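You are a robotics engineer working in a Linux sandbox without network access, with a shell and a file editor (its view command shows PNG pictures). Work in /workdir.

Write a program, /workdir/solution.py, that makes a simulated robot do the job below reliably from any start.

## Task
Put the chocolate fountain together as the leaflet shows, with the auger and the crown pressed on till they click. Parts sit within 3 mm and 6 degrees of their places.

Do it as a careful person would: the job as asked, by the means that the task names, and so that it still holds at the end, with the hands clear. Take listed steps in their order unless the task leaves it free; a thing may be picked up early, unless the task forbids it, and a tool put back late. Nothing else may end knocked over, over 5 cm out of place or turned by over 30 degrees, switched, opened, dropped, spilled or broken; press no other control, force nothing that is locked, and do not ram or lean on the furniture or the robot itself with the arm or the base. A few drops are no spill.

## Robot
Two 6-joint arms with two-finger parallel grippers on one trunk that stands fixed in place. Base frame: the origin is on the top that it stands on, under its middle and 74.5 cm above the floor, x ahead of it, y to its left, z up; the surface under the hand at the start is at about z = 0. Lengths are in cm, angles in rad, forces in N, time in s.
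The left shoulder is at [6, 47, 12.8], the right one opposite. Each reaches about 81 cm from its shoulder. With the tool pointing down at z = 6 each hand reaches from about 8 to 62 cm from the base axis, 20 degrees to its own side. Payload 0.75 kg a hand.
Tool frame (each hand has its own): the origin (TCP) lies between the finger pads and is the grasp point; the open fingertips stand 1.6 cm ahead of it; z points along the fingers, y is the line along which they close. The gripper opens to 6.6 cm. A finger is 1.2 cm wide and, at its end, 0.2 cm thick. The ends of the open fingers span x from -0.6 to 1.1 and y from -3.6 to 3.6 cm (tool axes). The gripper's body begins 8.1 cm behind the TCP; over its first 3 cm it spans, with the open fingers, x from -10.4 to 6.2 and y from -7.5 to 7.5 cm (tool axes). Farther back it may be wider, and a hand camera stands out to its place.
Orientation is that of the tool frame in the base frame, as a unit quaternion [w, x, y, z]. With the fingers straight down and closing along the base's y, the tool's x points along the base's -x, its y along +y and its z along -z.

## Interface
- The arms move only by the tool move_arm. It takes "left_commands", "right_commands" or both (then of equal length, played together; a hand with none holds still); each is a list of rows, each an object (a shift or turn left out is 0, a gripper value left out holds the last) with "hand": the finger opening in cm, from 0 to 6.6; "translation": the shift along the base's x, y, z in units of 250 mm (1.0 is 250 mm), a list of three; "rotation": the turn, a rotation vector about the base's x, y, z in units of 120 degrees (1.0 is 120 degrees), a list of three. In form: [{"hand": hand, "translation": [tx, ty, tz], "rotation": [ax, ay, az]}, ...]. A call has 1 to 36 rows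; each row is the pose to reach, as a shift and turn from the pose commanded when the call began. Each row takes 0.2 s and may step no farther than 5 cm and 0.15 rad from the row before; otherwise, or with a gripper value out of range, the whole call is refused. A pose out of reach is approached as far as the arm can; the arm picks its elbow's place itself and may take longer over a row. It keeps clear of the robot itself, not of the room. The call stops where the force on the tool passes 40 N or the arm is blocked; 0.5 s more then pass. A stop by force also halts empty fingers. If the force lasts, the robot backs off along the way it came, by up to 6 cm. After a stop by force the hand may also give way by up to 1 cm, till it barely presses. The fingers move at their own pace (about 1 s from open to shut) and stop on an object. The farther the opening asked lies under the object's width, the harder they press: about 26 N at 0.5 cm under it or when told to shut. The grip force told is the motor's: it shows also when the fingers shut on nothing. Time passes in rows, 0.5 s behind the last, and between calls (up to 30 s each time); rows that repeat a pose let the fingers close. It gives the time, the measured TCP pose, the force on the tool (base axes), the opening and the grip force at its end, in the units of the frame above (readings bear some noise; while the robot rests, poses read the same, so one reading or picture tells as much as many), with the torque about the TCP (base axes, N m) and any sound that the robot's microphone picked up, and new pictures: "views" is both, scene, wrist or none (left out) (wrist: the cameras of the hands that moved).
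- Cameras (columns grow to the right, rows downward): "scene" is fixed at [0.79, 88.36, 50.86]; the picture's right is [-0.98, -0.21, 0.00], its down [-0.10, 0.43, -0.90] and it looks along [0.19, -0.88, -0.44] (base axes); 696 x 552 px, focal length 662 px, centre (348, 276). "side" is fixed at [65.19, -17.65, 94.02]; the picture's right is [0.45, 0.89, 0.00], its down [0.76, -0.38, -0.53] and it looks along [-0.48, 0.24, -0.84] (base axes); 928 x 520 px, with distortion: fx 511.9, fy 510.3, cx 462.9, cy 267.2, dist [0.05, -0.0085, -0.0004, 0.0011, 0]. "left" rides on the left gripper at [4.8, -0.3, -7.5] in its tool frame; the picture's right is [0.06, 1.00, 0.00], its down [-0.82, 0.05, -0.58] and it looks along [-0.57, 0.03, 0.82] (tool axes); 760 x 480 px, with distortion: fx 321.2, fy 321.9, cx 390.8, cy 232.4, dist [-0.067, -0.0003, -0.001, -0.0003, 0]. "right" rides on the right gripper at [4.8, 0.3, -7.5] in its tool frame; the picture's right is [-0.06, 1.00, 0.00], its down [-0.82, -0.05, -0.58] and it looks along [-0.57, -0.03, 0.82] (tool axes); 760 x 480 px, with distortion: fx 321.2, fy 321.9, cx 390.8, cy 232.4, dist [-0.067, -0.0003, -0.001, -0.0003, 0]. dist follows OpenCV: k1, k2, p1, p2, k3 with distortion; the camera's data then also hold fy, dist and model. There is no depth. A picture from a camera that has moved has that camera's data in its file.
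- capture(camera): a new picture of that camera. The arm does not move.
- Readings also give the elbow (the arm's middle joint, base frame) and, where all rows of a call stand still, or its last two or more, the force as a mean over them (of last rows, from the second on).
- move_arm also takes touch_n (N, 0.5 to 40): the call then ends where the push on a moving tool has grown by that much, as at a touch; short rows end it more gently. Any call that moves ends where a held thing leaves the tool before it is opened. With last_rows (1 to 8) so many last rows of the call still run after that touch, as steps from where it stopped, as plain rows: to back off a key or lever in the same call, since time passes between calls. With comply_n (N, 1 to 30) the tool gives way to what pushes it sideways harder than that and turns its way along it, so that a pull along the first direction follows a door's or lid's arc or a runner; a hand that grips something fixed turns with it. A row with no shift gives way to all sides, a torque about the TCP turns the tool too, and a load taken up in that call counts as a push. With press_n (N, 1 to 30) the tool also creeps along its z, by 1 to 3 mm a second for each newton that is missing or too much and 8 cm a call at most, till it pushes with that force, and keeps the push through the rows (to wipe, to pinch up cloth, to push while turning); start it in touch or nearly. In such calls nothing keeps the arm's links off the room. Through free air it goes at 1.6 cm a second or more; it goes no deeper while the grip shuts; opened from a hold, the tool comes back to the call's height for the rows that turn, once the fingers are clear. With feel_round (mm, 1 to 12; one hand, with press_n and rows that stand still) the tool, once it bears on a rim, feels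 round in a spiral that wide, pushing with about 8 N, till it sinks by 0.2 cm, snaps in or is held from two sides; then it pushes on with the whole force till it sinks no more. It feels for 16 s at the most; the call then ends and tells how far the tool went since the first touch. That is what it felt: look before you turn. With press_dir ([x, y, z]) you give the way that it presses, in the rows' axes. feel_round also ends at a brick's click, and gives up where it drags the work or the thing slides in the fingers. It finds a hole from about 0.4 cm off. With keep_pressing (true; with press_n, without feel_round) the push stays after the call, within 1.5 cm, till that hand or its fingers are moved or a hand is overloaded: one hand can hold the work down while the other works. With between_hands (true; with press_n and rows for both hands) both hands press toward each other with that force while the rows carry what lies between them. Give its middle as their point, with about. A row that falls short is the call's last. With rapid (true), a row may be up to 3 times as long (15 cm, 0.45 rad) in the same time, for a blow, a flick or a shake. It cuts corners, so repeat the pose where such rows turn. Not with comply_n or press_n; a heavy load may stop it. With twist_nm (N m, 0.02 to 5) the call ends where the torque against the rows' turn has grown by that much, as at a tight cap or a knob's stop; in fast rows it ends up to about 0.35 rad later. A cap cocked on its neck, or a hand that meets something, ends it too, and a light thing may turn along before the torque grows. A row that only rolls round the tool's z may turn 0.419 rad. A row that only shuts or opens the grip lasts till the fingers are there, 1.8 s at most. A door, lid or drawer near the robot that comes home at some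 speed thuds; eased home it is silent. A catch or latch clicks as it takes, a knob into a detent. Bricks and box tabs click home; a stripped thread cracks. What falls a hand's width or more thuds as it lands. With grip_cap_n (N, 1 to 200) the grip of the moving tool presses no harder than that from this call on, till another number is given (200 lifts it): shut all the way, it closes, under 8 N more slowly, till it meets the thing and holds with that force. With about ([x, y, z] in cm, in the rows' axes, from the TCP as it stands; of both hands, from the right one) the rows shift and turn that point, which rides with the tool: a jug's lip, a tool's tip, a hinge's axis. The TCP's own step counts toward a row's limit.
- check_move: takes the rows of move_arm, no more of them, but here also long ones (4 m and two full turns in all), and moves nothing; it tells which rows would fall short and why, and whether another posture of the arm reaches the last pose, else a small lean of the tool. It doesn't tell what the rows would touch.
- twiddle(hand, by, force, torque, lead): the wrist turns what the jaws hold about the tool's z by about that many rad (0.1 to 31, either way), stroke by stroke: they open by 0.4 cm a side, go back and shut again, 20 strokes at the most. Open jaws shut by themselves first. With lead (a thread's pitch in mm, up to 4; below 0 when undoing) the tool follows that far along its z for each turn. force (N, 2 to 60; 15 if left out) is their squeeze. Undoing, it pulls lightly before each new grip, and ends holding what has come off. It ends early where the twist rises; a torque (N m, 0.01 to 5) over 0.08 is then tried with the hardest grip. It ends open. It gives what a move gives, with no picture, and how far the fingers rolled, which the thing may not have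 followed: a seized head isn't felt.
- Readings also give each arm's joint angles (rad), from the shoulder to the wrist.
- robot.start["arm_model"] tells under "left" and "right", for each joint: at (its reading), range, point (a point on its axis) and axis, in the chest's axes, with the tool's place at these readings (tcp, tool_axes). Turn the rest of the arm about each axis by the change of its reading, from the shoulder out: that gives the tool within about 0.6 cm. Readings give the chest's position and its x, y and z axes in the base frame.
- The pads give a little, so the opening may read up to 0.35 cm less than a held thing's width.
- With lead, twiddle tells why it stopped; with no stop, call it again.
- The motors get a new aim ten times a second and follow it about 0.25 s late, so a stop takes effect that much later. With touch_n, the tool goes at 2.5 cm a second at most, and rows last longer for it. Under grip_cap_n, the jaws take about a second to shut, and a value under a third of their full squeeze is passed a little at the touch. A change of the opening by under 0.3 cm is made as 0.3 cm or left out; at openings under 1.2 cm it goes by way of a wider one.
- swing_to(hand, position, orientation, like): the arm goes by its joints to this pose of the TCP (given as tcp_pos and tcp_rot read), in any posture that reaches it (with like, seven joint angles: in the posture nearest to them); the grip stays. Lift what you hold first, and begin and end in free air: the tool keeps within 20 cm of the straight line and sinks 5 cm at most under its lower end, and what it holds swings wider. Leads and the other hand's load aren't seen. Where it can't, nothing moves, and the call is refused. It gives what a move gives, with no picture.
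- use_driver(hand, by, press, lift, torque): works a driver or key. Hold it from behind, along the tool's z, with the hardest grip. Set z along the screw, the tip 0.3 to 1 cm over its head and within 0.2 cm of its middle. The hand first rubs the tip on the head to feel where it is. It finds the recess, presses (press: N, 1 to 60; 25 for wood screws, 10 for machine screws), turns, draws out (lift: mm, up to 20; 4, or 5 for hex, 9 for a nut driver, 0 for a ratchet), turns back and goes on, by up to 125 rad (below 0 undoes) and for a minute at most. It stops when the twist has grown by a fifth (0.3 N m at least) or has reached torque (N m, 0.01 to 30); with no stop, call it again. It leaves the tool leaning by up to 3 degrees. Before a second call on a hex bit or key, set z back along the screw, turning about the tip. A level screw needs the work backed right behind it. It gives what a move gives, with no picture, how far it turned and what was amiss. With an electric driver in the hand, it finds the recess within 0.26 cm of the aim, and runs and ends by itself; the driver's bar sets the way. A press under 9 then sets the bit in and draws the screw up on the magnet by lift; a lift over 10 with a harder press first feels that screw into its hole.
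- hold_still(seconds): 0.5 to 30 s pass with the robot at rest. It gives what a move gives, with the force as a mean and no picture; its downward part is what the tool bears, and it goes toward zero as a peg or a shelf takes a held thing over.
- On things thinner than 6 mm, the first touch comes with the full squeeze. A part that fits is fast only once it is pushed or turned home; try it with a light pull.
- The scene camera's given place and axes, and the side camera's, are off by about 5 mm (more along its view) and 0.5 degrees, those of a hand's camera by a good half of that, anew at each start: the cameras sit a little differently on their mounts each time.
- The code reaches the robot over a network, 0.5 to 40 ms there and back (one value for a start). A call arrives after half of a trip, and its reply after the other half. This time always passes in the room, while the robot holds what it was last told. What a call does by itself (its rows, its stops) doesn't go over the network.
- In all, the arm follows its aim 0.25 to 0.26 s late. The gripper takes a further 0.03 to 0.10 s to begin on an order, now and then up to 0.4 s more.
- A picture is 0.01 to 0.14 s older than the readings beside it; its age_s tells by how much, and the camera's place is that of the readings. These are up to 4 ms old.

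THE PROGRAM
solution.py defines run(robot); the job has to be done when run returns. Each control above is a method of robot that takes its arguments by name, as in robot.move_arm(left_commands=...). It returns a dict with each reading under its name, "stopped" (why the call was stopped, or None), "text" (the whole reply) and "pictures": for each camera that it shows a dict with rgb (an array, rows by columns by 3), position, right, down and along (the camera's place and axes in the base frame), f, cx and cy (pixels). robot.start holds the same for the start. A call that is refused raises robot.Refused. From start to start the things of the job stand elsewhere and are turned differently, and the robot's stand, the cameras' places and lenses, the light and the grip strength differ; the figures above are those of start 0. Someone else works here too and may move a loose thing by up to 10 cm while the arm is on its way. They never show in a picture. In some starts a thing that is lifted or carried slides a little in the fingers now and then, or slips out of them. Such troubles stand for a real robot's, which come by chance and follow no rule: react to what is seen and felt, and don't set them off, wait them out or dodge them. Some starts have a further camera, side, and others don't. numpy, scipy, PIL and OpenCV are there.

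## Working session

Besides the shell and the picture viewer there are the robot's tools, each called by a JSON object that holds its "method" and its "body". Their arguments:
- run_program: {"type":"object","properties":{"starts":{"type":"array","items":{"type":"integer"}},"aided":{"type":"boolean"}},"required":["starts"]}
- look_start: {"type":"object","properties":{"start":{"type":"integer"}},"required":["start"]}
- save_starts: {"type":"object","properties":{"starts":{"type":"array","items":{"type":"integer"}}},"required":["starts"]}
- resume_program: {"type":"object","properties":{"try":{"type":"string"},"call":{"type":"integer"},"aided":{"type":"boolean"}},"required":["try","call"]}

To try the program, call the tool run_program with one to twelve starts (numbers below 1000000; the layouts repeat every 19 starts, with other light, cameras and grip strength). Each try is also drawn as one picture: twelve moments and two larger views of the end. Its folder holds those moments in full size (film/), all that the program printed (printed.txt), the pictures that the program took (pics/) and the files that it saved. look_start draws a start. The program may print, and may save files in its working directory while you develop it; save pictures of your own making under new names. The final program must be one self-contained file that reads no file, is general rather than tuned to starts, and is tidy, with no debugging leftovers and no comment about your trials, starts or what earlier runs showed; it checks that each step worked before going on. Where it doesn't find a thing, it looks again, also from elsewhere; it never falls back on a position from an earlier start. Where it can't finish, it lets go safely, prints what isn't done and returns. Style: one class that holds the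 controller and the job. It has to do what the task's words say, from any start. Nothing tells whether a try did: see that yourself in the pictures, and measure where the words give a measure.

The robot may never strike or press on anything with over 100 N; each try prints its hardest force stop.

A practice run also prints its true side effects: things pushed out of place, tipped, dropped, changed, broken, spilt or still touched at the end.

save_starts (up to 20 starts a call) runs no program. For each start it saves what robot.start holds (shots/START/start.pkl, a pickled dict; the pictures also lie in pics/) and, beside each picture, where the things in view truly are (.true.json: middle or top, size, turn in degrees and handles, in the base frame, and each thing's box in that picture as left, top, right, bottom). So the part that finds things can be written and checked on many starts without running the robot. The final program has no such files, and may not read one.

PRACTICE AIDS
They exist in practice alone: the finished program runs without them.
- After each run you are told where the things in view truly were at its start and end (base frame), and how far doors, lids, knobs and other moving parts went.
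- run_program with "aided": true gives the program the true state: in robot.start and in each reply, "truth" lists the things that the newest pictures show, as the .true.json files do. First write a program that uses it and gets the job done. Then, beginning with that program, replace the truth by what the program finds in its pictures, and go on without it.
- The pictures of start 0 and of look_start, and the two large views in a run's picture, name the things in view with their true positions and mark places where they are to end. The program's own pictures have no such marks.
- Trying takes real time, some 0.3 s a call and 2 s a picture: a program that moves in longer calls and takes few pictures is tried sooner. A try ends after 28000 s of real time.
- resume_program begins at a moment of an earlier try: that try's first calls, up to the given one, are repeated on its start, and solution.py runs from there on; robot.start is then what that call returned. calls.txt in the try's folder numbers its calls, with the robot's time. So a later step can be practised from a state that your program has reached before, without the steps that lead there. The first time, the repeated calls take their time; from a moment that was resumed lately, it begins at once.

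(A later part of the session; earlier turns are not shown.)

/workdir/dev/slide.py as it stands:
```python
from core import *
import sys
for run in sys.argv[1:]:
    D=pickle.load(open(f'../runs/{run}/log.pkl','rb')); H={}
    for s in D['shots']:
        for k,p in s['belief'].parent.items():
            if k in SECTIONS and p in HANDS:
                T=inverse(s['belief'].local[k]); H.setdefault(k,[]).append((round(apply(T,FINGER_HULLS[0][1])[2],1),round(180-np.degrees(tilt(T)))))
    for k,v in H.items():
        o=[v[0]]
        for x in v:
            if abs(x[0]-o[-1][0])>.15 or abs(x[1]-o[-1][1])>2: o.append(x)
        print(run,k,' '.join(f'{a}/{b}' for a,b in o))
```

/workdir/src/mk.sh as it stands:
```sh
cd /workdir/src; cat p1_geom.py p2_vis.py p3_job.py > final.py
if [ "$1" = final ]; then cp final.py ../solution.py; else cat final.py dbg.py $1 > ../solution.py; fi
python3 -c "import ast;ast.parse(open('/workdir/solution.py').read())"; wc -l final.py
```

{"method": "run_program", "body": {"starts": [19,20,21,22,23,24,25,26,27,28,30,34], "aided": true}}

```text
start 19: the program ran to its end; ended at 547 s after 335 calls; force stops 0; side effects: none; picture: runs/016_start19/film.png
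truly, at the start (base frame, cm): chocolate fountain base middle [33.7, 2.5, 3.8], turned -9.0 degrees; fountain bowl middle [32.4, 31.4, 2.1], turned -13.0 degrees; fountain tower middle [13.1, 28.5, 6.6], turned 48.0 degrees; large tier middle [38.4, -15.9, 1.7], turned -92.0 degrees; middle tier middle [25.3, -25.5, 1.7], turned -92.0 degrees; small tier middle [25.0, -14.0, 1.7], turned -92.0 degrees; auger middle [23.5, 19.5, 8.0], turned -90.0 degrees; fountain crown middle [39.5, -27.8, 1.8], turned 17.0 degrees; parts tray middle [32.0, 26.5, 0.8], turned -90.0 degrees; parts tray middle [32.3, -20.2, 0.8], turned -92.0 degrees; leaflet middle [57.5, 3.0, 13.3], turned -90.0 degrees
truly, at the end (base frame, cm): chocolate fountain base middle [33.7, 2.5, 3.8], turned -9.0 degrees; fountain bowl middle [33.6, 2.5, 7.9], turned -27.0 degrees; fountain tower middle [33.7, 2.6, 13.1], turned 18.0 degrees; large tier middle [33.7, 2.6, 10.3], turned -78.0 degrees; middle tier middle [33.7, 2.7, 13.5], turned -91.0 degrees; small tier middle [33.6, 2.6, 16.5], turned -108.0 degrees; auger middle [33.7, 2.5, 13.8], turned -88.0 degrees; fountain crown middle [33.7, 2.6, 20.3], turned 63.0 degrees; parts tray middle [32.0, 26.5, 0.8], turned -90.0 degrees; parts tray middle [32.3, -20.2, 0.8], turned -92.0 degrees
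The fountain is put together.
calls 335 pics 146 time 546.7 cpu 107

start 20: the program ran to its end; ended at 593 s after 338 calls; force stops 0; side effects: none; picture: runs/016_start20/film.png
truly, at the start (base frame, cm): chocolate fountain base middle [25.6, -7.1, 3.8], turned 28.0 degrees; fountain bowl middle [35.0, 19.9, 2.1], turned -91.0 degrees; fountain tower middle [22.7, 26.4, 7.0], turned -57.0 degrees; large tier middle [38.0, -26.0, 1.7], turned -90.0 degrees; middle tier middle [25.2, -36.0, 1.7], turned -90.0 degrees; small tier middle [24.5, -24.5, 1.7], turned -90.0 degrees; auger middle [22.3, 11.2, 8.0], turned -91.0 degrees; fountain crown middle [42.6, -37.2, 1.8], turned -132.0 degrees; parts tray middle [30.9, 18.0, 0.8], turned -91.0 degrees; parts tray middle [32.0, -30.5, 0.8], turned -90.0 degrees; leaflet middle [60.8, -13.0, 13.3], turned -90.0 degrees
truly, at the end (base frame, cm): chocolate fountain base middle [25.6, -7.1, 3.8], turned 28.0 degrees; fountain bowl middle [25.5, -7.1, 7.9], turned -107.0 degrees; fountain tower middle [25.6, -7.1, 13.1], turned -82.0 degrees; large tier middle [25.6, -7.0, 10.3], turned -82.0 degrees; middle tier middle [25.6, -7.0, 13.5], turned -42.0 degrees; small tier middle [25.6, -7.1, 16.5], turned -66.0 degrees; auger middle [25.6, -7.1, 13.8], turned -100.0 degrees; fountain crown middle [25.6, -7.1, 20.3], turned -68.0 degrees; parts tray middle [32.0, -30.5, 0.8], turned -90.0 degrees; parts tray middle [30.9, 18.0, 0.8], turned -91.0 degrees; leaflet middle [60.8, -13.0, 13.3], turned -90.0 degrees
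Setback: the large tier has moved
The fountain is put together.
calls 338 pics 149 time 593.2 cpu 110

start 21: the program ran to its end; ended at 567 s after 332 calls; force stops 0; side effects: none; picture: runs/016_start21/film.png
truly, at the start (base frame, cm): chocolate fountain base middle [23.4, 2.8, 3.8], turned 27.0 degrees; fountain bowl middle [37.5, 27.6, 2.1], turned 176.0 degrees; fountain tower middle [21.9, 35.3, 7.0], turned 176.0 degrees; large tier middle [38.0, -16.0, 1.7], turned -90.0 degrees; middle tier middle [25.2, -26.0, 1.7], turned -90.0 degrees; small tier middle [26.4, -13.4, 1.7], turned 95.0 degrees; auger middle [23.5, 19.5, 8.0], turned -90.0 degrees; fountain crown middle [39.9, -30.0, 1.8], turned -71.0 degrees; parts tray middle [32.0, -20.5, 0.8], turned -90.0 degrees; parts tray middle [32.0, 26.5, 0.8], turned -90.0 degrees; leaflet middle [57.8, 4.5, 13.3], turned -90.0 degrees
truly, at the end (base frame, cm): chocolate fountain base middle [23.4, 2.8, 3.8], turned 27.0 degrees; fountain bowl middle [23.4, 2.7, 7.9], turned 119.0 degrees; fountain tower middle [23.4, 2.8, 13.1], turned 96.0 degrees; large tier middle [23.4, 2.8, 10.3], turned -73.0 degrees; middle tier middle [23.4, 2.8, 13.5], turned -82.0 degrees; small tier middle [23.4, 2.8, 16.5], turned 119.0 degrees; auger middle [23.4, 2.8, 13.8], turned -104.0 degrees; fountain crown middle [23.4, 2.8, 20.3], turned -37.0 degrees; parts tray middle [32.0, 26.5, 0.8], turned -90.0 degrees; parts tray middle [32.0, -20.5, 0.8], turned -90.0 degrees
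The fountain is put together.
calls 332 pics 140 time 567.1 cpu 108

start 22: the program ran to its end; ended at 539 s after 334 calls; force stops 0; side effects: none; picture: runs/016_start22/film.png
truly, at the start (base frame, cm): chocolate fountain base middle [33.3, 2.7, 3.8], turned 103.0 degrees; fountain bowl middle [35.7, 29.3, 2.1], turned -93.0 degrees; fountain tower middle [16.8, 38.1, 6.6], turned -109.0 degrees; large tier middle [38.2, -15.7, 1.7], turned -92.0 degrees; middle tier middle [25.1, -25.3, 1.7], turned -92.0 degrees; small tier middle [26.5, -14.1, 1.7], turned 0.0 degrees; auger middle [22.8, 21.0, 8.0], turned -93.0 degrees; fountain crown middle [42.4, -26.4, 1.8], turned 99.0 degrees; parts tray middle [31.6, 27.5, 0.8], turned -93.0 degrees; parts tray middle [32.0, -20.0, 0.8], turned -92.0 degrees; leaflet middle [57.5, 3.0, 13.3], turned -90.0 degrees
truly, at the end (base frame, cm): chocolate fountain base middle [33.3, 2.7, 3.8], turned 103.0 degrees; fountain bowl middle [33.3, 2.7, 7.9], turned -108.0 degrees; fountain tower middle [33.3, 2.8, 13.1], turned -68.0 degrees; large tier middle [33.3, 2.8, 10.3], turned -92.0 degrees; middle tier middle [33.3, 2.8, 13.5], turned -91.0 degrees; small tier middle [33.3, 2.8, 16.5], turned -16.0 degrees; auger middle [33.3, 2.7, 13.8], turned -92.0 degrees; fountain crown middle [33.3, 2.8, 20.3], turned 115.0 degrees; parts tray middle [31.6, 27.5, 0.8], turned -93.0 degrees; parts tray middle [32.0, -20.0, 0.8], turned -92.0 degrees
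The fountain is put together.
calls 334 pics 146 time 539.4 cpu 108

start 23: the program ran to its end; ended at 594 s after 342 calls; force stops 0; side effects: none; picture: runs/016_start23/film.png
truly, at the start (base frame, cm): chocolate fountain base middle [33.8, -6.8, 3.8], turned 99.0 degrees; fountain bowl middle [36.3, 17.9, 2.1], turned -91.0 degrees; fountain tower middle [11.8, 24.7, 6.6], turned -96.0 degrees; large tier middle [37.1, -27.6, 1.7], turned -85.0 degrees; middle tier middle [25.2, -38.6, 1.7], turned -85.0 degrees; small tier middle [23.6, -27.2, 1.7], turned -85.0 degrees; auger middle [23.7, 9.2, 8.0], turned -91.0 degrees; fountain crown middle [38.6, -39.0, 1.8], turned -85.0 degrees; parts tray middle [32.3, 16.0, 0.8], turned -91.0 degrees; parts tray middle [31.5, -32.6, 0.8], turned -85.0 degrees; leaflet middle [58.9, -15.3, 13.3], turned -89.0 degrees
truly, at the end (base frame, cm): chocolate fountain base middle [33.8, -6.8, 3.8], turned 99.0 degrees; fountain bowl middle [33.8, -6.8, 7.9], turned -107.0 degrees; fountain tower middle [33.8, -6.7, 13.1], turned -62.0 degrees; large tier middle [33.8, -6.7, 10.3], turned -12.0 degrees; middle tier middle [33.8, -6.6, 13.5], turned -37.0 degrees; small tier middle [33.8, -6.7, 16.5], turned -92.0 degrees; auger middle [33.8, -6.8, 13.8], turned -91.0 degrees; fountain crown middle [33.8, -6.7, 20.3], turned -53.0 degrees; parts tray middle [31.5, -32.6, 0.8], turned -85.0 degrees; parts tray middle [32.3, 16.0, 0.8], turned -91.0 degrees; leaflet middle [58.9, -15.3, 13.3], turned -89.0 degrees
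Setback: the large tier has moved
The fountain is put together.
calls 342 pics 147 time 593.9 cpu 108

start 24: the program ran to its end; ended at 558 s after 332 calls; force stops 0; side effects: none; picture: runs/016_start24/film.png
truly, at the start (base frame, cm): chocolate fountain base middle [33.8, 4.5, 3.8], turned 86.0 degrees; fountain bowl middle [36.0, 28.5, 2.1], turned -90.0 degrees; fountain tower middle [12.4, 30.0, 6.6], turned 60.0 degrees; large tier middle [37.5, -13.4, 1.7], turned -88.0 degrees; middle tier middle [25.1, -24.0, 1.7], turned -88.0 degrees; small tier middle [23.9, -12.5, 1.7], turned -88.0 degrees; auger middle [23.5, 19.5, 8.0], turned -90.0 degrees; fountain crown middle [34.4, -27.4, 1.8], turned -1.0 degrees; parts tray middle [31.7, -18.2, 0.8], turned -88.0 degrees; parts tray middle [32.0, 26.5, 0.8], turned -90.0 degrees; leaflet middle [57.5, 3.0, 13.3], turned -90.0 degrees
truly, at the end (base frame, cm): chocolate fountain base middle [33.8, 4.5, 3.8], turned 86.0 degrees; fountain bowl middle [33.8, 4.5, 7.9], turned -111.0 degrees; fountain tower middle [33.8, 4.5, 13.1], turned 34.0 degrees; large tier middle [33.8, 4.5, 10.3], turned -53.0 degrees; middle tier middle [33.8, 4.5, 13.5], turned -60.0 degrees; small tier middle [33.8, 4.5, 16.5], turned -72.0 degrees; auger middle [33.8, 4.5, 13.8], turned -83.0 degrees; fountain crown middle [33.8, 4.5, 20.3], turned 16.0 degrees; parts tray middle [32.0, 26.5, 0.8], turned -90.0 degrees; parts tray middle [31.7, -18.2, 0.8], turned -88.0 degrees
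The fountain is put together.
calls 332 pics 144 time 558.5 cpu 111

start 25: the program ran to its end; ended at 516 s after 322 calls; force stops 0; side effects: none; picture: runs/016_start25/film.png
truly, at the start (base frame, cm): chocolate fountain base middle [24.0, -6.4, 3.8], turned 81.0 degrees; fountain bowl middle [36.5, 21.6, 2.1], turned -91.0 degrees; fountain tower middle [13.4, 22.5, 6.6], turned -82.0 degrees; large tier middle [38.1, -27.6, 1.7], turned -95.0 degrees; middle tier middle [24.6, -36.6, 1.7], turned -95.0 degrees; small tier middle [24.8, -25.1, 1.7], turned -95.0 degrees; auger middle [23.8, 12.9, 8.0], turned -91.0 degrees; fountain crown middle [40.8, -38.9, 1.8], turned 146.0 degrees; parts tray middle [32.4, 19.7, 0.8], turned -91.0 degrees; parts tray middle [31.8, -31.6, 0.8], turned -95.0 degrees; leaflet middle [61.4, -15.1, 13.3], turned -91.0 degrees
truly, at the end (base frame, cm): chocolate fountain base middle [24.0, -6.4, 3.8], turned 81.0 degrees; fountain bowl middle [23.9, -6.3, 7.9], turned -142.0 degrees; fountain tower middle [23.9, -6.3, 13.1], turned -85.0 degrees; large tier middle [23.9, -6.3, 10.3], turned -77.0 degrees; middle tier middle [24.0, -6.2, 13.5], turned -72.0 degrees; small tier middle [23.9, -6.3, 16.5], turned -93.0 degrees; auger middle [24.0, -6.4, 13.8], turned -84.0 degrees; fountain crown middle [23.9, -6.3, 20.3], turned -173.0 degrees; parts tray middle [31.8, -31.6, 0.8], turned -95.0 degrees; parts tray middle [32.4, 19.7, 0.8], turned -91.0 degrees; leaflet middle [61.4, -15.1, 13.3], turned -91.0 degrees
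The fountain is put together.
calls 322 pics 144 time 516.5 cpu 103

start 26: the program ran to its end; ended at 534 s after 310 calls; force stops 0; side effects: none; picture: runs/016_start26/film.png
truly, at the start (base frame, cm): chocolate fountain base middle [33.2, -2.3, 3.8], turned 76.0 degrees; fountain bowl middle [36.0, 23.5, 2.1], turned -90.0 degrees; fountain tower middle [7.7, 24.2, 6.6], turned 85.0 degrees; large tier middle [36.9, -20.9, 1.7], turned -87.0 degrees; middle tier middle [24.6, -31.5, 1.7], turned -87.0 degrees; small tier middle [23.4, -20.0, 1.7], turned -87.0 degrees; auger middle [23.5, 14.5, 8.0], turned -90.0 degrees; fountain crown middle [37.9, -32.4, 1.8], turned -87.0 degrees; parts tray middle [32.0, 21.5, 0.8], turned -90.0 degrees; parts tray middle [31.1, -25.7, 0.8], turned -87.0 degrees; leaflet middle [60.9, -10.0, 13.3], turned -85.0 degrees
truly, at the end (base frame, cm): chocolate fountain base middle [33.2, -2.3, 3.8], turned 76.0 degrees; fountain bowl middle [33.2, -2.3, 7.9], turned -98.0 degrees; fountain tower middle [33.2, -2.2, 13.1], turned 101.0 degrees; large tier middle [33.2, -2.2, 10.3], turned -73.0 degrees; middle tier middle [33.2, -2.2, 13.5], turned -79.0 degrees; small tier middle [33.3, -2.2, 16.5], turned -104.0 degrees; auger middle [33.2, -2.3, 13.8], turned -78.0 degrees; fountain crown middle [33.2, -2.2, 20.3], turned -72.0 degrees; parts tray middle [31.1, -25.7, 0.8], turned -87.0 degrees; parts tray middle [32.0, 21.5, 0.8], turned -90.0 degrees; leaflet middle [60.9, -10.0, 13.3], turned -85.0 degrees
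The fountain is put together.
calls 310 pics 134 time 534.2 cpu 102

start 27: the program ran to its end; ended at 557 s after 357 calls; force stops 0; side effects: none; picture: runs/016_start27/film.png
truly, at the start (base frame, cm): chocolate fountain base middle [27.2, -7.9, 3.8], turned -86.0 degrees; fountain bowl middle [35.1, 16.5, 2.1], turned -90.0 degrees; fountain tower middle [21.8, 24.2, 7.0], turned -176.0 degrees; large tier middle [36.8, -26.2, 1.7], turned -88.0 degrees; middle tier middle [24.4, -36.6, 1.7], turned -88.0 degrees; small tier middle [23.3, -25.2, 1.7], turned -88.0 degrees; auger middle [22.6, 7.6, 8.0], turned -90.0 degrees; fountain crown middle [41.7, -37.8, 1.8], turned 41.0 degrees; parts tray middle [31.1, 14.6, 0.8], turned -90.0 degrees; parts tray middle [31.0, -30.9, 0.8], turned -88.0 degrees; leaflet middle [57.7, -16.2, 13.3], turned -92.0 degrees
truly, at the end (base frame, cm): chocolate fountain base middle [27.2, -7.9, 3.8], turned -86.0 degrees; fountain bowl middle [27.2, -7.9, 7.9], turned -114.0 degrees; fountain tower middle [27.3, -7.8, 13.1], turned 176.0 degrees; large tier middle [27.3, -7.8, 10.3], turned -82.0 degrees; middle tier middle [27.2, -7.7, 13.5], turned -71.0 degrees; small tier middle [27.3, -7.8, 16.5], turned -65.0 degrees; auger middle [27.2, -7.9, 13.8], turned -87.0 degrees; fountain crown middle [27.3, -7.8, 20.3], turned 105.0 degrees; parts tray middle [31.0, -30.9, 0.8], turned -88.0 degrees; parts tray middle [31.1, 14.6, 0.8], turned -90.0 degrees; leaflet middle [57.7, -16.2, 13.3], turned -92.0 degrees
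The fountain is put together.
calls 357 pics 152 time 557.5 cpu 108

start 28: the program ran to its end; ended at 567 s after 360 calls; force stops 0; side effects: none; picture: runs/016_start28/film.png
truly, at the start (base frame, cm): chocolate fountain base middle [32.4, 8.6, 3.8], turned 18.0 degrees; fountain bowl middle [35.8, 36.3, 2.1], turned 108.0 degrees; fountain tower middle [21.6, 41.2, 7.0], turned -78.0 degrees; large tier middle [38.0, -11.0, 1.7], turned -90.0 degrees; middle tier middle [25.2, -21.0, 1.7], turned -90.0 degrees; small tier middle [22.6, -9.4, 1.7], turned 22.0 degrees; auger middle [23.5, 24.5, 8.0], turned -90.0 degrees; fountain crown middle [40.6, -24.0, 1.8], turned 87.0 degrees; parts tray middle [32.0, 31.5, 0.8], turned -90.0 degrees; leaflet middle [57.3, 8.2, 13.3], turned -90.0 degrees; parts tray middle [32.0, -15.5, 0.8], turned -90.0 degrees
truly, at the end (base frame, cm): chocolate fountain base middle [32.4, 8.6, 3.8], turned 18.0 degrees; fountain bowl middle [32.4, 8.6, 7.9], turned 76.0 degrees; fountain tower middle [32.4, 8.7, 13.1], turned -64.0 degrees; large tier middle [32.4, 8.7, 10.3], turned -83.0 degrees; middle tier middle [32.4, 8.7, 13.5], turned -67.0 degrees; small tier middle [32.4, 8.7, 16.5], turned 4.0 degrees; auger middle [32.4, 8.6, 13.8], turned -87.0 degrees; fountain crown middle [32.4, 8.7, 20.3], turned 103.0 degrees; parts tray middle [32.0, 31.5, 0.8], turned -90.0 degrees; parts tray middle [32.0, -15.5, 0.8], turned -90.0 degrees; leaflet middle [57.3, 8.2, 13.3], turned -90.0 degrees
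The fountain is put together.
calls 360 pics 156 time 567.0 cpu 109

start 30: the program ran to its end; ended at 583 s after 333 calls; force stops 0; side effects: none; picture: runs/016_start30/film.png
truly, at the start (base frame, cm): chocolate fountain base middle [26.8, 4.4, 3.8], turned -102.0 degrees; fountain bowl middle [36.0, 28.5, 2.1], turned -90.0 degrees; fountain tower middle [10.2, 25.7, 6.6], turned -151.0 degrees; large tier middle [35.7, -14.3, 1.7], turned -79.0 degrees; middle tier middle [25.1, -26.6, 1.7], turned -79.0 degrees; small tier middle [22.4, -14.0, 1.7], turned -34.0 degrees; auger middle [23.5, 19.5, 8.0], turned -90.0 degrees; fountain crown middle [38.4, -28.2, 1.8], turned -169.0 degrees; parts tray middle [30.7, -19.9, 0.8], turned -79.0 degrees; parts tray middle [32.0, 26.5, 0.8], turned -90.0 degrees; leaflet middle [57.5, 3.0, 13.3], turned -90.0 degrees
truly, at the end (base frame, cm): chocolate fountain base middle [26.8, 4.4, 3.8], turned -102.0 degrees; fountain bowl middle [26.7, 4.4, 7.9], turned -132.0 degrees; fountain tower middle [26.7, 4.4, 13.1], turned -160.0 degrees; large tier middle [26.8, 4.5, 10.3], turned -46.0 degrees; middle tier middle [26.7, 4.5, 13.5], turned -69.0 degrees; small tier middle [26.7, 4.5, 16.5], turned -42.0 degrees; auger middle [26.8, 4.4, 13.8], turned -95.0 degrees; fountain crown middle [26.7, 4.4, 20.3], turned -113.0 degrees; parts tray middle [32.0, 26.5, 0.8], turned -90.0 degrees; parts tray middle [30.7, -20.0, 0.8], turned -79.0 degrees
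Setback: the large tier has moved
The fountain is put together.
calls 333 pics 141 time 583.2 cpu 108

start 34: the program ran to its end; ended at 870 s after 436 calls; force stops 0; side effects: none; picture: runs/016_start34/film.png
truly, at the start (base frame, cm): chocolate fountain base middle [34.7, -6.8, 3.8], turned 8.0 degrees; fountain bowl middle [36.2, 21.4, 2.1], turned -91.0 degrees; fountain tower middle [17.0, 31.7, 6.6], turned 70.0 degrees; large tier middle [37.2, -24.2, 1.7], turned -87.0 degrees; middle tier middle [25.4, -33.7, 1.7], turned -174.0 degrees; small tier middle [23.7, -23.4, 1.7], turned -87.0 degrees; auger middle [23.5, 12.7, 8.0], turned -91.0 degrees; fountain crown middle [42.2, -37.1, 1.8], turned -119.0 degrees; parts tray middle [32.2, 19.5, 0.8], turned -91.0 degrees; parts tray middle [31.5, -29.0, 0.8], turned -87.0 degrees; leaflet middle [58.5, -14.2, 13.3], turned -87.0 degrees
truly, at the end (base frame, cm): chocolate fountain base middle [34.7, -6.8, 3.8], turned 8.0 degrees; fountain bowl middle [34.7, -6.8, 7.9], turned -91.0 degrees; fountain tower middle [34.8, -6.8, 13.1], turned 108.0 degrees; large tier middle [34.8, -6.9, 10.3], turned -75.0 degrees; middle tier middle [34.8, -6.7, 13.5], turned -142.0 degrees; small tier middle [34.9, -6.8, 16.5], turned -96.0 degrees; auger middle [34.7, -6.8, 13.8], turned -100.0 degrees; fountain crown middle [34.8, -6.8, 20.3], turned -63.0 degrees; parts tray middle [31.7, -28.9, 0.8], turned -86.0 degrees; parts tray middle [32.2, 19.5, 0.8], turned -91.0 degrees; leaflet middle [58.5, -14.2, 13.3], turned -87.0 degrees
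Setback: the left arm was stopped: stopped in row 7 (left hand): the held thing left the tool; the commanded pose is now the measured one
Setback: the small tier is not seen where it should be
The fountain is put together.
calls 436 pics 178 time 869.8 cpu 134
```

```bash
cd /workdir; for s in 34; do echo $s; grep -E "RAISE|TEXT|IDENT|>> pick" runs/016_start$s/log.txt | grep -v "^\[3[0-3] " | cut -c1-200; done; cd dev; python3 slide.py $(ls ../runs | grep -E "^016") | awk '{ if (NF>4 || (NF==4 && $3!="tier")) print }'; cd ../src; sh mk.sh final
```

```text
34
[36 119.5]  >> pick bowl
[49 147.5]   TEXT stopped in row 7 (left hand): the held thing left the tool; the commanded pose is now the measured one
[49 147.5]   RAISE carry the left arm was stopped: stopped in row 7 (left hand): the held thing left the tool; the commanded pose is now the measured one
[92 272.2]  IDENT bowl [35.76 21.35  0.32] tilt [0.1 0. ] ERR [-0.43 -0.04 -0.08] true z 0.4 tilt 0 0.3503140762806576 [36.2, 21.4, 2.1] 12.3s
[92 272.2]  >> pick bowl
[127 334.8]  >> pick tower
[169 388.2]  >> pick auger
[216 450.0]   TEXT heard: snap
[222 463.8]  >> pick large tier
[256 507.2]  >> pick middle tier
[294 562.9]  >> pick small tier
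[301 583.7]   RAISE pick the small tier is not seen where it should be
[344 712.6]  IDENT small tier [ 30.31 -24.1    0.38] tilt [ 0.2 -0. ] ERR [-0.29 -0.   -0.07] true z 0.4 tilt 0 0.28190308872997183 [30.6, -24.1, 1.7] 6.9s
[346 735.3]  >> pick small tier
[380 777.3]  >> pick crown
[424 840.5]   TEXT heard: snap
016_start19 auger 13.6/65 13.8/65
016_start20 tower 10.2/55 10.0/55
016_start20 large tier 1.6/42 1.4/42
016_start21 tower 10.2/55 10.0/55
016_start22 tower 10.2/35 10.4/35 10.2/35
016_start23 auger 13.8/65 13.5/65
016_start24 large tier 1.5/42 2.1/41 2.3/41
016_start25 bowl 0.4/30 0.7/29
016_start25 auger 13.0/65 12.8/64 13.0/64
016_start25 middle tier 1.4/38 2.1/37
016_start26 auger 13.2/65 13.0/65
016_start27 tower 10.4/55 10.2/55
016_start27 auger 13.0/65 12.8/64 13.0/64
016_start28 auger 13.4/65 13.2/67 13.4/67
016_start28 middle tier 1.5/38 1.5/41
016_start30 bowl 0.8/30 1.0/30
016_start30 large tier 1.5/42 1.7/41
016_start34 small tier 1.4/38 1.7/39
1044 final.py
```

{"method": "run_program", "body": {"starts": [100,101,102,103,104,105,106,107,108,109,110,111]}}

```text
start 100: the program ran to its end; ended at 750 s after 405 calls; force stops 0; side effects: none; picture: runs/017_start100/film.png
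truly, at the start (base frame, cm): chocolate fountain base middle [33.8, 4.5, 3.8], turned 86.0 degrees; fountain bowl middle [36.0, 28.5, 2.1], turned -90.0 degrees; fountain tower middle [12.4, 30.0, 6.6], turned 60.0 degrees; large tier middle [37.5, -13.4, 1.7], turned -88.0 degrees; middle tier middle [25.1, -24.0, 1.7], turned -88.0 degrees; small tier middle [23.9, -12.5, 1.7], turned -88.0 degrees; auger middle [23.5, 19.5, 8.0], turned -90.0 degrees; fountain crown middle [34.4, -27.4, 1.8], turned -1.0 degrees; parts tray middle [32.0, 26.5, 0.8], turned -90.0 degrees; parts tray middle [31.7, -18.2, 0.8], turned -88.0 degrees; leaflet middle [57.5, 3.0, 13.3], turned -90.0 degrees
truly, at the end (base frame, cm): chocolate fountain base middle [33.8, 4.5, 3.8], turned 86.0 degrees; fountain bowl middle [33.8, 4.5, 7.9], turned -110.0 degrees; fountain tower middle [33.8, 4.5, 13.1], turned 33.0 degrees; large tier middle [33.8, 4.6, 10.3], turned -54.0 degrees; middle tier middle [33.8, 4.5, 13.5], turned -88.0 degrees; small tier middle [33.8, 4.5, 16.5], turned -99.0 degrees; auger middle [33.8, 4.5, 13.8], turned -81.0 degrees; fountain crown middle [33.8, 4.5, 20.3], turned 39.0 degrees; parts tray middle [32.0, 26.5, 0.8], turned -90.0 degrees; parts tray middle [31.7, -18.2, 0.8], turned -88.0 degrees
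Setback: the small tier is not seen where it should be
The fountain is put together.

start 101: the program ran to its end; ended at 510 s after 309 calls; force stops 0; side effects: none; picture: runs/017_start101/film.png
truly, at the start (base frame, cm): chocolate fountain base middle [24.0, -6.4, 3.8], turned 81.0 degrees; fountain bowl middle [36.5, 21.6, 2.1], turned -91.0 degrees; fountain tower middle [13.4, 22.5, 6.6], turned -82.0 degrees; large tier middle [38.1, -27.6, 1.7], turned -95.0 degrees; middle tier middle [24.6, -36.6, 1.7], turned -95.0 degrees; small tier middle [24.8, -25.1, 1.7], turned -95.0 degrees; auger middle [23.8, 12.9, 8.0], turned -91.0 degrees; fountain crown middle [40.8, -38.9, 1.8], turned 146.0 degrees; parts tray middle [32.4, 19.7, 0.8], turned -91.0 degrees; parts tray middle [31.8, -31.6, 0.8], turned -95.0 degrees; leaflet middle [61.4, -15.1, 13.3], turned -91.0 degrees
truly, at the end (base frame, cm): chocolate fountain base middle [24.0, -6.4, 3.8], turned 81.0 degrees; fountain bowl middle [24.0, -6.4, 7.9], turned -147.0 degrees; fountain tower middle [24.0, -6.3, 13.1], turned -90.0 degrees; large tier middle [23.9, -6.3, 10.3], turned -80.0 degrees; middle tier middle [24.0, -6.3, 13.5], turned -78.0 degrees; small tier middle [23.9, -6.3, 16.5], turned -94.0 degrees; auger middle [24.0, -6.4, 13.8], turned -92.0 degrees; fountain crown middle [24.0, -6.3, 20.3], turned -173.0 degrees; parts tray middle [31.8, -31.6, 0.8], turned -95.0 degrees; parts tray middle [32.4, 19.7, 0.8], turned -91.0 degrees; leaflet middle [61.4, -15.1, 13.3], turned -91.0 degrees
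The fountain is put together.

start 102: the program ran to its end; ended at 804 s after 416 calls; force stops 0; side effects: none; picture: runs/017_start102/film.png
truly, at the start (base frame, cm): chocolate fountain base middle [33.2, -2.3, 3.8], turned 76.0 degrees; fountain bowl middle [36.0, 23.5, 2.1], turned -90.0 degrees; fountain tower middle [7.7, 24.2, 6.6], turned 85.0 degrees; large tier middle [36.9, -20.9, 1.7], turned -87.0 degrees; middle tier middle [24.6, -31.5, 1.7], turned -87.0 degrees; small tier middle [23.4, -20.0, 1.7], turned -87.0 degrees; auger middle [23.5, 14.5, 8.0], turned -90.0 degrees; fountain crown middle [37.9, -32.4, 1.8], turned -87.0 degrees; parts tray middle [31.1, -25.7, 0.8], turned -87.0 degrees; parts tray middle [32.0, 21.5, 0.8], turned -90.0 degrees; leaflet middle [60.9, -10.0, 13.3], turned -85.0 degrees
truly, at the end (base frame, cm): chocolate fountain base middle [33.2, -2.3, 3.8], turned 76.0 degrees; fountain bowl middle [33.1, -2.3, 7.9], turned -115.0 degrees; fountain tower middle [33.1, -2.3, 13.1], turned 101.0 degrees; large tier middle [33.2, -2.3, 10.3], turned -71.0 degrees; middle tier middle [33.1, -2.3, 13.5], turned -83.0 degrees; small tier middle [33.1, -2.3, 16.5], turned -104.0 degrees; auger middle [33.2, -2.3, 13.8], turned -86.0 degrees; fountain crown middle [33.1, -2.3, 20.3], turned -73.0 degrees; parts tray middle [31.1, -25.7, 0.8], turned -87.0 degrees; parts tray middle [32.0, 21.5, 0.8], turned -90.0 degrees; leaflet middle [60.9, -10.0, 13.3], turned -85.0 degrees
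Setback: the right arm was stopped: stopped in row 5 (right hand): the held thing left the tool; the commanded pose is now the measured one
The fountain is put together.

start 103: the program ran to its end; ended at 544 s after 331 calls; force stops 0; side effects: none; picture: runs/017_start103/film.png
truly, at the start (base frame, cm): chocolate fountain base middle [27.2, -7.9, 3.8], turned -86.0 degrees; fountain bowl middle [35.1, 16.5, 2.1], turned -90.0 degrees; fountain tower middle [21.8, 24.2, 7.0], turned -177.0 degrees; large tier middle [36.8, -26.2, 1.7], turned -88.0 degrees; middle tier middle [24.4, -36.6, 1.7], turned -88.0 degrees; small tier middle [23.3, -25.2, 1.7], turned -88.0 degrees; auger middle [22.6, 7.6, 8.0], turned -90.0 degrees; fountain crown middle [41.6, -37.8, 1.8], turned 41.0 degrees; parts tray middle [31.1, 14.6, 0.8], turned -90.0 degrees; parts tray middle [31.0, -30.9, 0.8], turned -88.0 degrees; leaflet middle [57.7, -16.2, 13.3], turned -92.0 degrees
truly, at the end (base frame, cm): chocolate fountain base middle [27.2, -7.9, 3.8], turned -86.0 degrees; fountain bowl middle [27.2, -7.9, 7.9], turned -127.0 degrees; fountain tower middle [27.2, -7.9, 13.1], turned 176.0 degrees; large tier middle [27.2, -7.9, 10.3], turned -85.0 degrees; middle tier middle [27.2, -7.9, 13.5], turned -81.0 degrees; small tier middle [27.2, -7.9, 16.5], turned -62.0 degrees; auger middle [27.2, -7.9, 13.8], turned -98.0 degrees; fountain crown middle [27.2, -7.9, 20.3], turned 102.0 degrees; parts tray middle [31.0, -30.9, 0.8], turned -88.0 degrees; parts tray middle [31.2, 14.5, 0.8], turned -90.0 degrees; leaflet middle [57.7, -16.2, 13.3], turned -92.0 degrees
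The fountain is put together.

start 104: the program ran to its end; ended at 532 s after 327 calls; force stops 0; side effects: none; picture: runs/017_start104/film.png
truly, at the start (base frame, cm): chocolate fountain base middle [32.4, 8.6, 3.8], turned 18.0 degrees; fountain bowl middle [35.8, 36.3, 2.1], turned 108.0 degrees; fountain tower middle [21.6, 41.2, 7.0], turned -78.0 degrees; large tier middle [38.0, -11.0, 1.7], turned -90.0 degrees; middle tier middle [25.2, -21.0, 1.7], turned -90.0 degrees; small tier middle [22.6, -9.4, 1.7], turned 22.0 degrees; auger middle [23.5, 24.5, 8.0], turned -90.0 degrees; fountain crown middle [40.6, -24.0, 1.8], turned 87.0 degrees; parts tray middle [32.0, 31.5, 0.8], turned -90.0 degrees; parts tray middle [32.0, -15.5, 0.8], turned -90.0 degrees; leaflet middle [57.3, 8.2, 13.3], turned -90.0 degrees
truly, at the end (base frame, cm): chocolate fountain base middle [32.4, 8.6, 3.8], turned 18.0 degrees; fountain bowl middle [32.4, 8.5, 7.9], turned 77.0 degrees; fountain tower middle [32.5, 8.6, 13.1], turned -62.0 degrees; large tier middle [32.5, 8.6, 10.3], turned -83.0 degrees; middle tier middle [32.4, 8.6, 13.5], turned -90.0 degrees; small tier middle [32.5, 8.6, 16.5], turned 5.0 degrees; auger middle [32.4, 8.6, 13.8], turned -92.0 degrees; fountain crown middle [32.5, 8.6, 20.3], turned 104.0 degrees; parts tray middle [32.0, 31.5, 0.8], turned -90.0 degrees; parts tray middle [32.0, -15.5, 0.8], turned -90.0 degrees; leaflet middle [57.3, 8.2, 13.3], turned -90.0 degrees
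The fountain is put together.

start 105: the program ran to its end; ended at 932 s after 453 calls; force stops 0; side effects: none; picture: runs/017_start105/film.png
truly, at the start (base frame, cm): chocolate fountain base middle [26.2, 4.4, 3.8], turned -89.0 degrees; fountain bowl middle [31.0, 28.5, 2.1], turned -90.0 degrees; fountain tower middle [4.0, 30.4, 6.6], turned -50.0 degrees; large tier middle [32.7, -15.4, 1.7], turned -6.0 degrees; middle tier middle [20.2, -26.0, 1.7], turned -91.0 degrees; small tier middle [19.7, -14.5, 1.7], turned -91.0 degrees; auger middle [18.5, 19.5, 8.0], turned -90.0 degrees; fountain crown middle [33.1, -30.0, 1.8], turned -178.0 degrees; leaflet middle [52.5, 3.0, 13.3], turned -90.0 degrees; parts tray middle [27.1, -20.6, 0.8], turned -91.0 degrees; parts tray middle [27.0, 26.5, 0.8], turned -90.0 degrees
truly, at the end (base frame, cm): chocolate fountain base middle [26.2, 4.4, 3.8], turned -89.0 degrees; fountain bowl middle [26.2, 4.4, 7.9], turned -110.0 degrees; fountain tower middle [26.2, 4.4, 13.1], turned -62.0 degrees; large tier middle [26.1, 4.5, 10.3], turned -35.0 degrees; middle tier middle [26.2, 4.5, 13.5], turned -63.0 degrees; small tier middle [26.2, 4.4, 16.5], turned -110.0 degrees; auger middle [26.2, 4.4, 13.8], turned -94.0 degrees; fountain crown middle [26.2, 4.4, 20.3], turned -125.0 degrees; parts tray middle [27.0, 26.5, 0.8], turned -90.0 degrees; parts tray middle [27.1, -20.6, 0.8], turned -91.0 degrees
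Setback: the right arm was stopped: stopped in row 6 (right hand): the held thing left the tool; the commanded pose is now the measured one
Setback: the right arm was stopped: stopped in row 6 (right hand): the held thing left the tool; the commanded pose is now the measured one
The fountain is put together.

start 106: the program ran to its end; ended at 720 s after 384 calls; force stops 0; side effects: none; picture: runs/017_start106/film.png
truly, at the start (base frame, cm): chocolate fountain base middle [26.8, 4.4, 3.8], turned -102.0 degrees; fountain bowl middle [36.0, 28.5, 2.1], turned -90.0 degrees; fountain tower middle [10.2, 25.7, 6.6], turned -151.0 degrees; large tier middle [35.7, -14.3, 1.7], turned -79.0 degrees; middle tier middle [25.1, -26.6, 1.7], turned -79.0 degrees; small tier middle [22.4, -14.0, 1.7], turned -34.0 degrees; auger middle [23.5, 19.5, 8.0], turned -90.0 degrees; fountain crown middle [38.4, -28.2, 1.8], turned -169.0 degrees; parts tray middle [30.7, -19.9, 0.8], turned -79.0 degrees; parts tray middle [32.0, 26.5, 0.8], turned -90.0 degrees; leaflet middle [57.5, 3.0, 13.3], turned -90.0 degrees
truly, at the end (base frame, cm): chocolate fountain base middle [26.8, 4.4, 3.8], turned -102.0 degrees; fountain bowl middle [26.8, 4.4, 7.9], turned -132.0 degrees; fountain tower middle [26.9, 4.5, 13.1], turned -160.0 degrees; large tier middle [26.9, 4.5, 10.3], turned -43.0 degrees; middle tier middle [26.8, 4.5, 13.5], turned -70.0 degrees; small tier middle [26.9, 4.4, 16.5], turned -43.0 degrees; auger middle [26.8, 4.4, 13.8], turned -92.0 degrees; fountain crown middle [26.9, 4.5, 20.3], turned -112.0 degrees; parts tray middle [32.0, 26.5, 0.8], turned -90.0 degrees; parts tray middle [30.7, -19.9, 0.8], turned -79.0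 degrees
Setback: the right arm was stopped: stopped in row 7 (right hand): the held thing left the tool; the commanded pose is now the measured one
The fountain is put together.

start 107: the program ran to its end; ended at 549 s after 339 calls; force stops 0; side effects: none; picture: runs/017_start107/film.png
truly, at the start (base frame, cm): chocolate fountain base middle [26.3, 2.5, 3.8], turned -6.0 degrees; fountain bowl middle [36.0, 28.5, 2.1], turned -90.0 degrees; fountain tower middle [9.1, 29.4, 6.6], turned 127.0 degrees; large tier middle [37.5, -14.5, 1.7], turned -89.0 degrees; middle tier middle [24.8, -24.6, 1.7], turned -89.0 degrees; small tier middle [22.0, -13.6, 1.7], turned -100.0 degrees; auger middle [23.5, 19.5, 8.0], turned -90.0 degrees; fountain crown middle [37.0, -27.4, 1.8], turned -72.0 degrees; parts tray middle [31.5, -19.0, 0.8], turned -89.0 degrees; leaflet middle [57.2, 1.3, 13.3], turned -92.0 degrees; parts tray middle [32.0, 26.5, 0.8], turned -90.0 degrees
truly, at the end (base frame, cm): chocolate fountain base middle [26.3, 2.5, 3.8], turned -6.0 degrees; fountain bowl middle [26.3, 2.5, 7.9], turned -138.0 degrees; fountain tower middle [26.2, 2.5, 13.1], turned 95.0 degrees; large tier middle [26.3, 2.6, 10.3], turned -65.0 degrees; middle tier middle [26.3, 2.6, 13.5], turned -61.0 degrees; small tier middle [26.3, 2.5, 16.5], turned -116.0 degrees; auger middle [26.3, 2.5, 13.8], turned -91.0 degrees; fountain crown middle [26.2, 2.5, 20.3], turned -53.0 degrees; parts tray middle [32.0, 26.5, 0.8], turned -90.0 degrees; parts tray middle [31.5, -19.0, 0.8], turned -89.0 degrees
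The fountain is put together.

start 108: the program ran to its end; ended at 595 s after 350 calls; force stops 0; side effects: none; picture: runs/017_start108/film.png
truly, at the start (base frame, cm): chocolate fountain base middle [25.8, 1.3, 3.8], turned -91.0 degrees; fountain bowl middle [33.8, 33.3, 2.1], turned -79.0 degrees; fountain tower middle [21.6, 30.6, 7.0], turned 104.0 degrees; large tier middle [38.0, -16.0, 1.7], turned -90.0 degrees; middle tier middle [25.2, -26.0, 1.7], turned -90.0 degrees; small tier middle [24.5, -14.5, 1.7], turned -90.0 degrees; auger middle [23.2, 22.1, 8.0], turned -79.0 degrees; fountain crown middle [36.3, -30.2, 1.8], turned 102.0 degrees; parts tray middle [32.0, -20.5, 0.8], turned -90.0 degrees; leaflet middle [57.5, 3.0, 13.3], turned -90.0 degrees; parts tray middle [30.3, 30.5, 0.8], turned -79.0 degrees
truly, at the end (base frame, cm): chocolate fountain base middle [25.8, 1.3, 3.8], turned -91.0 degrees; fountain bowl middle [25.7, 1.4, 7.9], turned -96.0 degrees; fountain tower middle [25.7, 1.4, 13.1], turned 72.0 degrees; large tier middle [25.8, 1.4, 10.3], turned -58.0 degrees; middle tier middle [25.8, 1.4, 13.5], turned -82.0 degrees; small tier middle [25.8, 1.4, 16.5], turned -66.0 degrees; auger middle [25.8, 1.3, 13.8], turned -85.0 degrees; fountain crown middle [25.7, 1.4, 20.3], turned 125.0 degrees; parts tray middle [30.2, 30.4, 0.8], turned -79.0 degrees; parts tray middle [32.0, -20.5, 0.8], turned -90.0 degrees
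The fountain is put together.

start 109: the program ran to its end; ended at 734 s after 392 calls; force stops 0; side effects: none; picture: runs/017_start109/film.png
truly, at the start (base frame, cm): chocolate fountain base middle [31.1, 3.1, 3.8], turned -143.0 degrees; fountain bowl middle [34.8, 29.1, 2.1], turned -92.0 degrees; fountain tower middle [19.9, 37.1, 7.0], turned 113.0 degrees; large tier middle [38.2, -16.2, 1.7], turned -89.0 degrees; middle tier middle [25.6, -26.5, 1.7], turned -89.0 degrees; small tier middle [24.6, -15.0, 1.7], turned -89.0 degrees; auger middle [22.0, 20.5, 8.0], turned -92.0 degrees; fountain crown middle [41.6, -28.8, 1.8], turned -110.0 degrees; parts tray middle [30.7, 27.2, 0.8], turned -92.0 degrees; parts tray middle [32.3, -20.9, 0.8], turned -89.0 degrees; leaflet middle [57.5, 1.7, 13.3], turned -90.0 degrees
truly, at the end (base frame, cm): chocolate fountain base middle [31.1, 3.1, 3.8], turned -143.0 degrees; fountain bowl middle [31.1, 3.1, 7.9], turned -121.0 degrees; fountain tower middle [31.0, 3.2, 13.1], turned 127.0 degrees; large tier middle [31.0, 3.2, 10.3], turned -81.0 degrees; middle tier middle [31.0, 3.2, 13.5], turned -81.0 degrees; small tier middle [31.0, 3.2, 16.5], turned -74.0 degrees; auger middle [31.1, 3.1, 13.8], turned -94.0 degrees; fountain crown middle [31.0, 3.2, 20.3], turned -87.0 degrees; parts tray middle [30.8, 27.2, 0.8], turned -92.0 degrees; parts tray middle [32.3, -20.9, 0.8], turned -89.0 degrees
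Setback: the right arm was stopped: stopped in row 6 (right hand): the held thing left the tool; the commanded pose is now the measured one
The fountain is put together.

start 110: the program ran to its end; ended at 715 s after 392 calls; force stops 0; side effects: none; picture: runs/017_start110/film.png
truly, at the start (base frame, cm): chocolate fountain base middle [34.7, -6.8, 3.8], turned 8.0 degrees; fountain bowl middle [36.2, 21.4, 2.1], turned -91.0 degrees; fountain tower middle [17.0, 31.7, 6.6], turned 70.0 degrees; large tier middle [37.2, -24.2, 1.7], turned -87.0 degrees; middle tier middle [25.4, -33.7, 1.7], turned -174.0 degrees; small tier middle [23.7, -23.4, 1.7], turned -87.0 degrees; auger middle [23.5, 12.7, 8.0], turned -91.0 degrees; fountain crown middle [42.2, -37.1, 1.8], turned -119.0 degrees; parts tray middle [32.2, 19.5, 0.8], turned -91.0 degrees; parts tray middle [31.5, -29.0, 0.8], turned -87.0 degrees; leaflet middle [58.5, -14.2, 13.3], turned -87.0 degrees
truly, at the end (base frame, cm): chocolate fountain base middle [34.7, -6.8, 3.8], turned 8.0 degrees; fountain bowl middle [34.7, -6.8, 7.9], turned -91.0 degrees; fountain tower middle [34.8, -6.8, 13.1], turned 101.0 degrees; large tier middle [34.7, -6.8, 10.3], turned -87.0 degrees; middle tier middle [34.8, -6.7, 13.5], turned -142.0 degrees; small tier middle [34.8, -6.7, 16.5], turned -97.0 degrees; auger middle [34.7, -6.8, 13.8], turned -86.0 degrees; fountain crown middle [34.8, -6.8, 20.3], turned -96.0 degrees; parts tray middle [31.5, -29.0, 0.8], turned -87.0 degrees; parts tray middle [32.2, 19.5, 0.8], turned -91.0 degrees; leaflet middle [58.5, -14.2, 13.3], turned -87.0 degrees
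Setback: the left arm was stopped: stopped in row 6 (left hand): the held thing left the tool; the commanded pose is now the measured one
The fountain is put together.

start 111: the program ran to its end; ended at 553 s after 341 calls; force stops 0; side effects: none; picture: runs/017_start111/film.png
truly, at the start (base frame, cm): chocolate fountain base middle [34.3, 4.0, 3.8], turned -13.0 degrees; fountain bowl middle [36.0, 28.5, 2.1], turned -90.0 degrees; fountain tower middle [10.6, 34.1, 6.6], turned -77.0 degrees; large tier middle [36.8, -16.1, 1.7], turned -86.0 degrees; middle tier middle [24.8, -27.0, 1.7], turned -86.0 degrees; small tier middle [21.2, -15.6, 1.7], turned -89.0 degrees; auger middle [23.5, 19.5, 8.0], turned -90.0 degrees; fountain crown middle [38.5, -30.1, 1.8], turned -25.0 degrees; parts tray middle [31.1, -21.0, 0.8], turned -86.0 degrees; leaflet middle [57.5, 3.0, 13.3], turned -90.0 degrees; parts tray middle [32.0, 26.5, 0.8], turned -90.0 degrees
truly, at the end (base frame, cm): chocolate fountain base middle [34.4, 4.0, 3.8], turned -13.0 degrees; fountain bowl middle [34.4, 4.0, 7.9], turned -106.0 degrees; fountain tower middle [34.4, 4.1, 13.1], turned -122.0 degrees; large tier middle [34.5, 4.0, 10.3], turned -74.0 degrees; middle tier middle [34.5, 4.1, 13.5], turned -85.0 degrees; small tier middle [34.5, 4.1, 16.5], turned -81.0 degrees; auger middle [34.4, 4.0, 13.8], turned -84.0 degrees; fountain crown middle [34.4, 4.1, 20.3], turned 26.0 degrees; parts tray middle [32.0, 26.5, 0.8], turned -90.0 degrees; parts tray middle [31.1, -21.0, 0.8], turned -86.0 degrees
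The fountain is put together.
```

```bash
cd /workdir; cp solution.py src/final_017.py; mkdir -p src/v3; cp src/p*.py src/v3/; ls runs/017_start110; ls runs/017_start110/pics | head -40; grep -n -v -E "move_arm$|capture$" runs/017_start1{02,05,06,09,10}/calls.txt | cut -c1-150
```

```text
calls.txt
film
film.png
pics
printed.txt
solution.py
000_left.json
000_left.png
000_right.json
000_right.png
000_scene.json
000_scene.png
000_side.json
000_side.png
013_left.json
013_left.png
015_left.json
015_left.png
018_left.json
018_left.png
020_left.json
020_left.png
023_left.json
023_left.png
025_left.json
025_left.png
029_right.json
029_right.png
032_right.json
032_right.png
034_right.json
034_right.png
037_right.json
037_right.png
039_right.json
039_right.png
042_right.json
042_right.png
050_left.json
050_left.png
052_left.json
052_left.png
054_left.json
054_left.png
071_left.json
071_left.png
runs/017_start102/calls.txt:5:5 15.9 s swing_to
runs/017_start102/calls.txt:8:8 28.0 s swing_to
runs/017_start102/calls.txt:249:249 476.4 s swing_to
runs/017_start102/calls.txt:254:254 494.7 s swing_to
runs/017_start102/calls.txt:412:412 787.0 s swing_to
runs/017_start102/calls.txt:416:416 803.6 s swing_to
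runs/017_start105/calls.txt:5:5 14.1 s swing_to
runs/017_start105/calls.txt:8:8 26.8 s swing_to
runs/017_start105/calls.txt:226:226 412.8 s swing_to
runs/017_start105/calls.txt:229:229 420.7 s swing_to
runs/017_start105/calls.txt:318:318 647.2 s swing_to
runs/017_start105/calls.txt:323:323 666.7 s swing_to
runs/017_start105/calls.txt:450:450 924.6 s swing_to
runs/017_start105/calls.txt:453:453 931.9 s swing_to
runs/017_start106/calls.txt:5:5 15.4 s swing_to
runs/017_start106/calls.txt:8:8 28.0 s swing_to
runs/017_start106/calls.txt:178:178 337.0 s swing_to
runs/017_start106/calls.txt:181:181 343.6 s swing_to
runs/017_start106/calls.txt:381:381 713.1 s swing_to
runs/017_start106/calls.txt:384:384 720.4 s swing_to
runs/017_start109/calls.txt:5:5 15.0 s swing_to
runs/017_start109/calls.txt:8:8 27.4 s swing_to
runs/017_start109/calls.txt:294:294 498.8 s swing_to
runs/017_start109/calls.txt:299:299 518.2 s swing_to
runs/017_start109/calls.txt:388:388 716.9 s swing_to
runs/017_start109/calls.txt:392:392 733.9 s swing_to
runs/017_start110/calls.txt:5:5 15.7 s swing_to
runs/017_start110/calls.txt:8:8 27.7 s swing_to
runs/017_start110/calls.txt:49:49 142.8 s swing_to
runs/017_start110/calls.txt:53:53 157.7 s swing_to
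runs/017_start110/calls.txt:388:388 697.9 s swing_to
runs/017_start110/calls.txt:392:392 714.5 s swing_to
```

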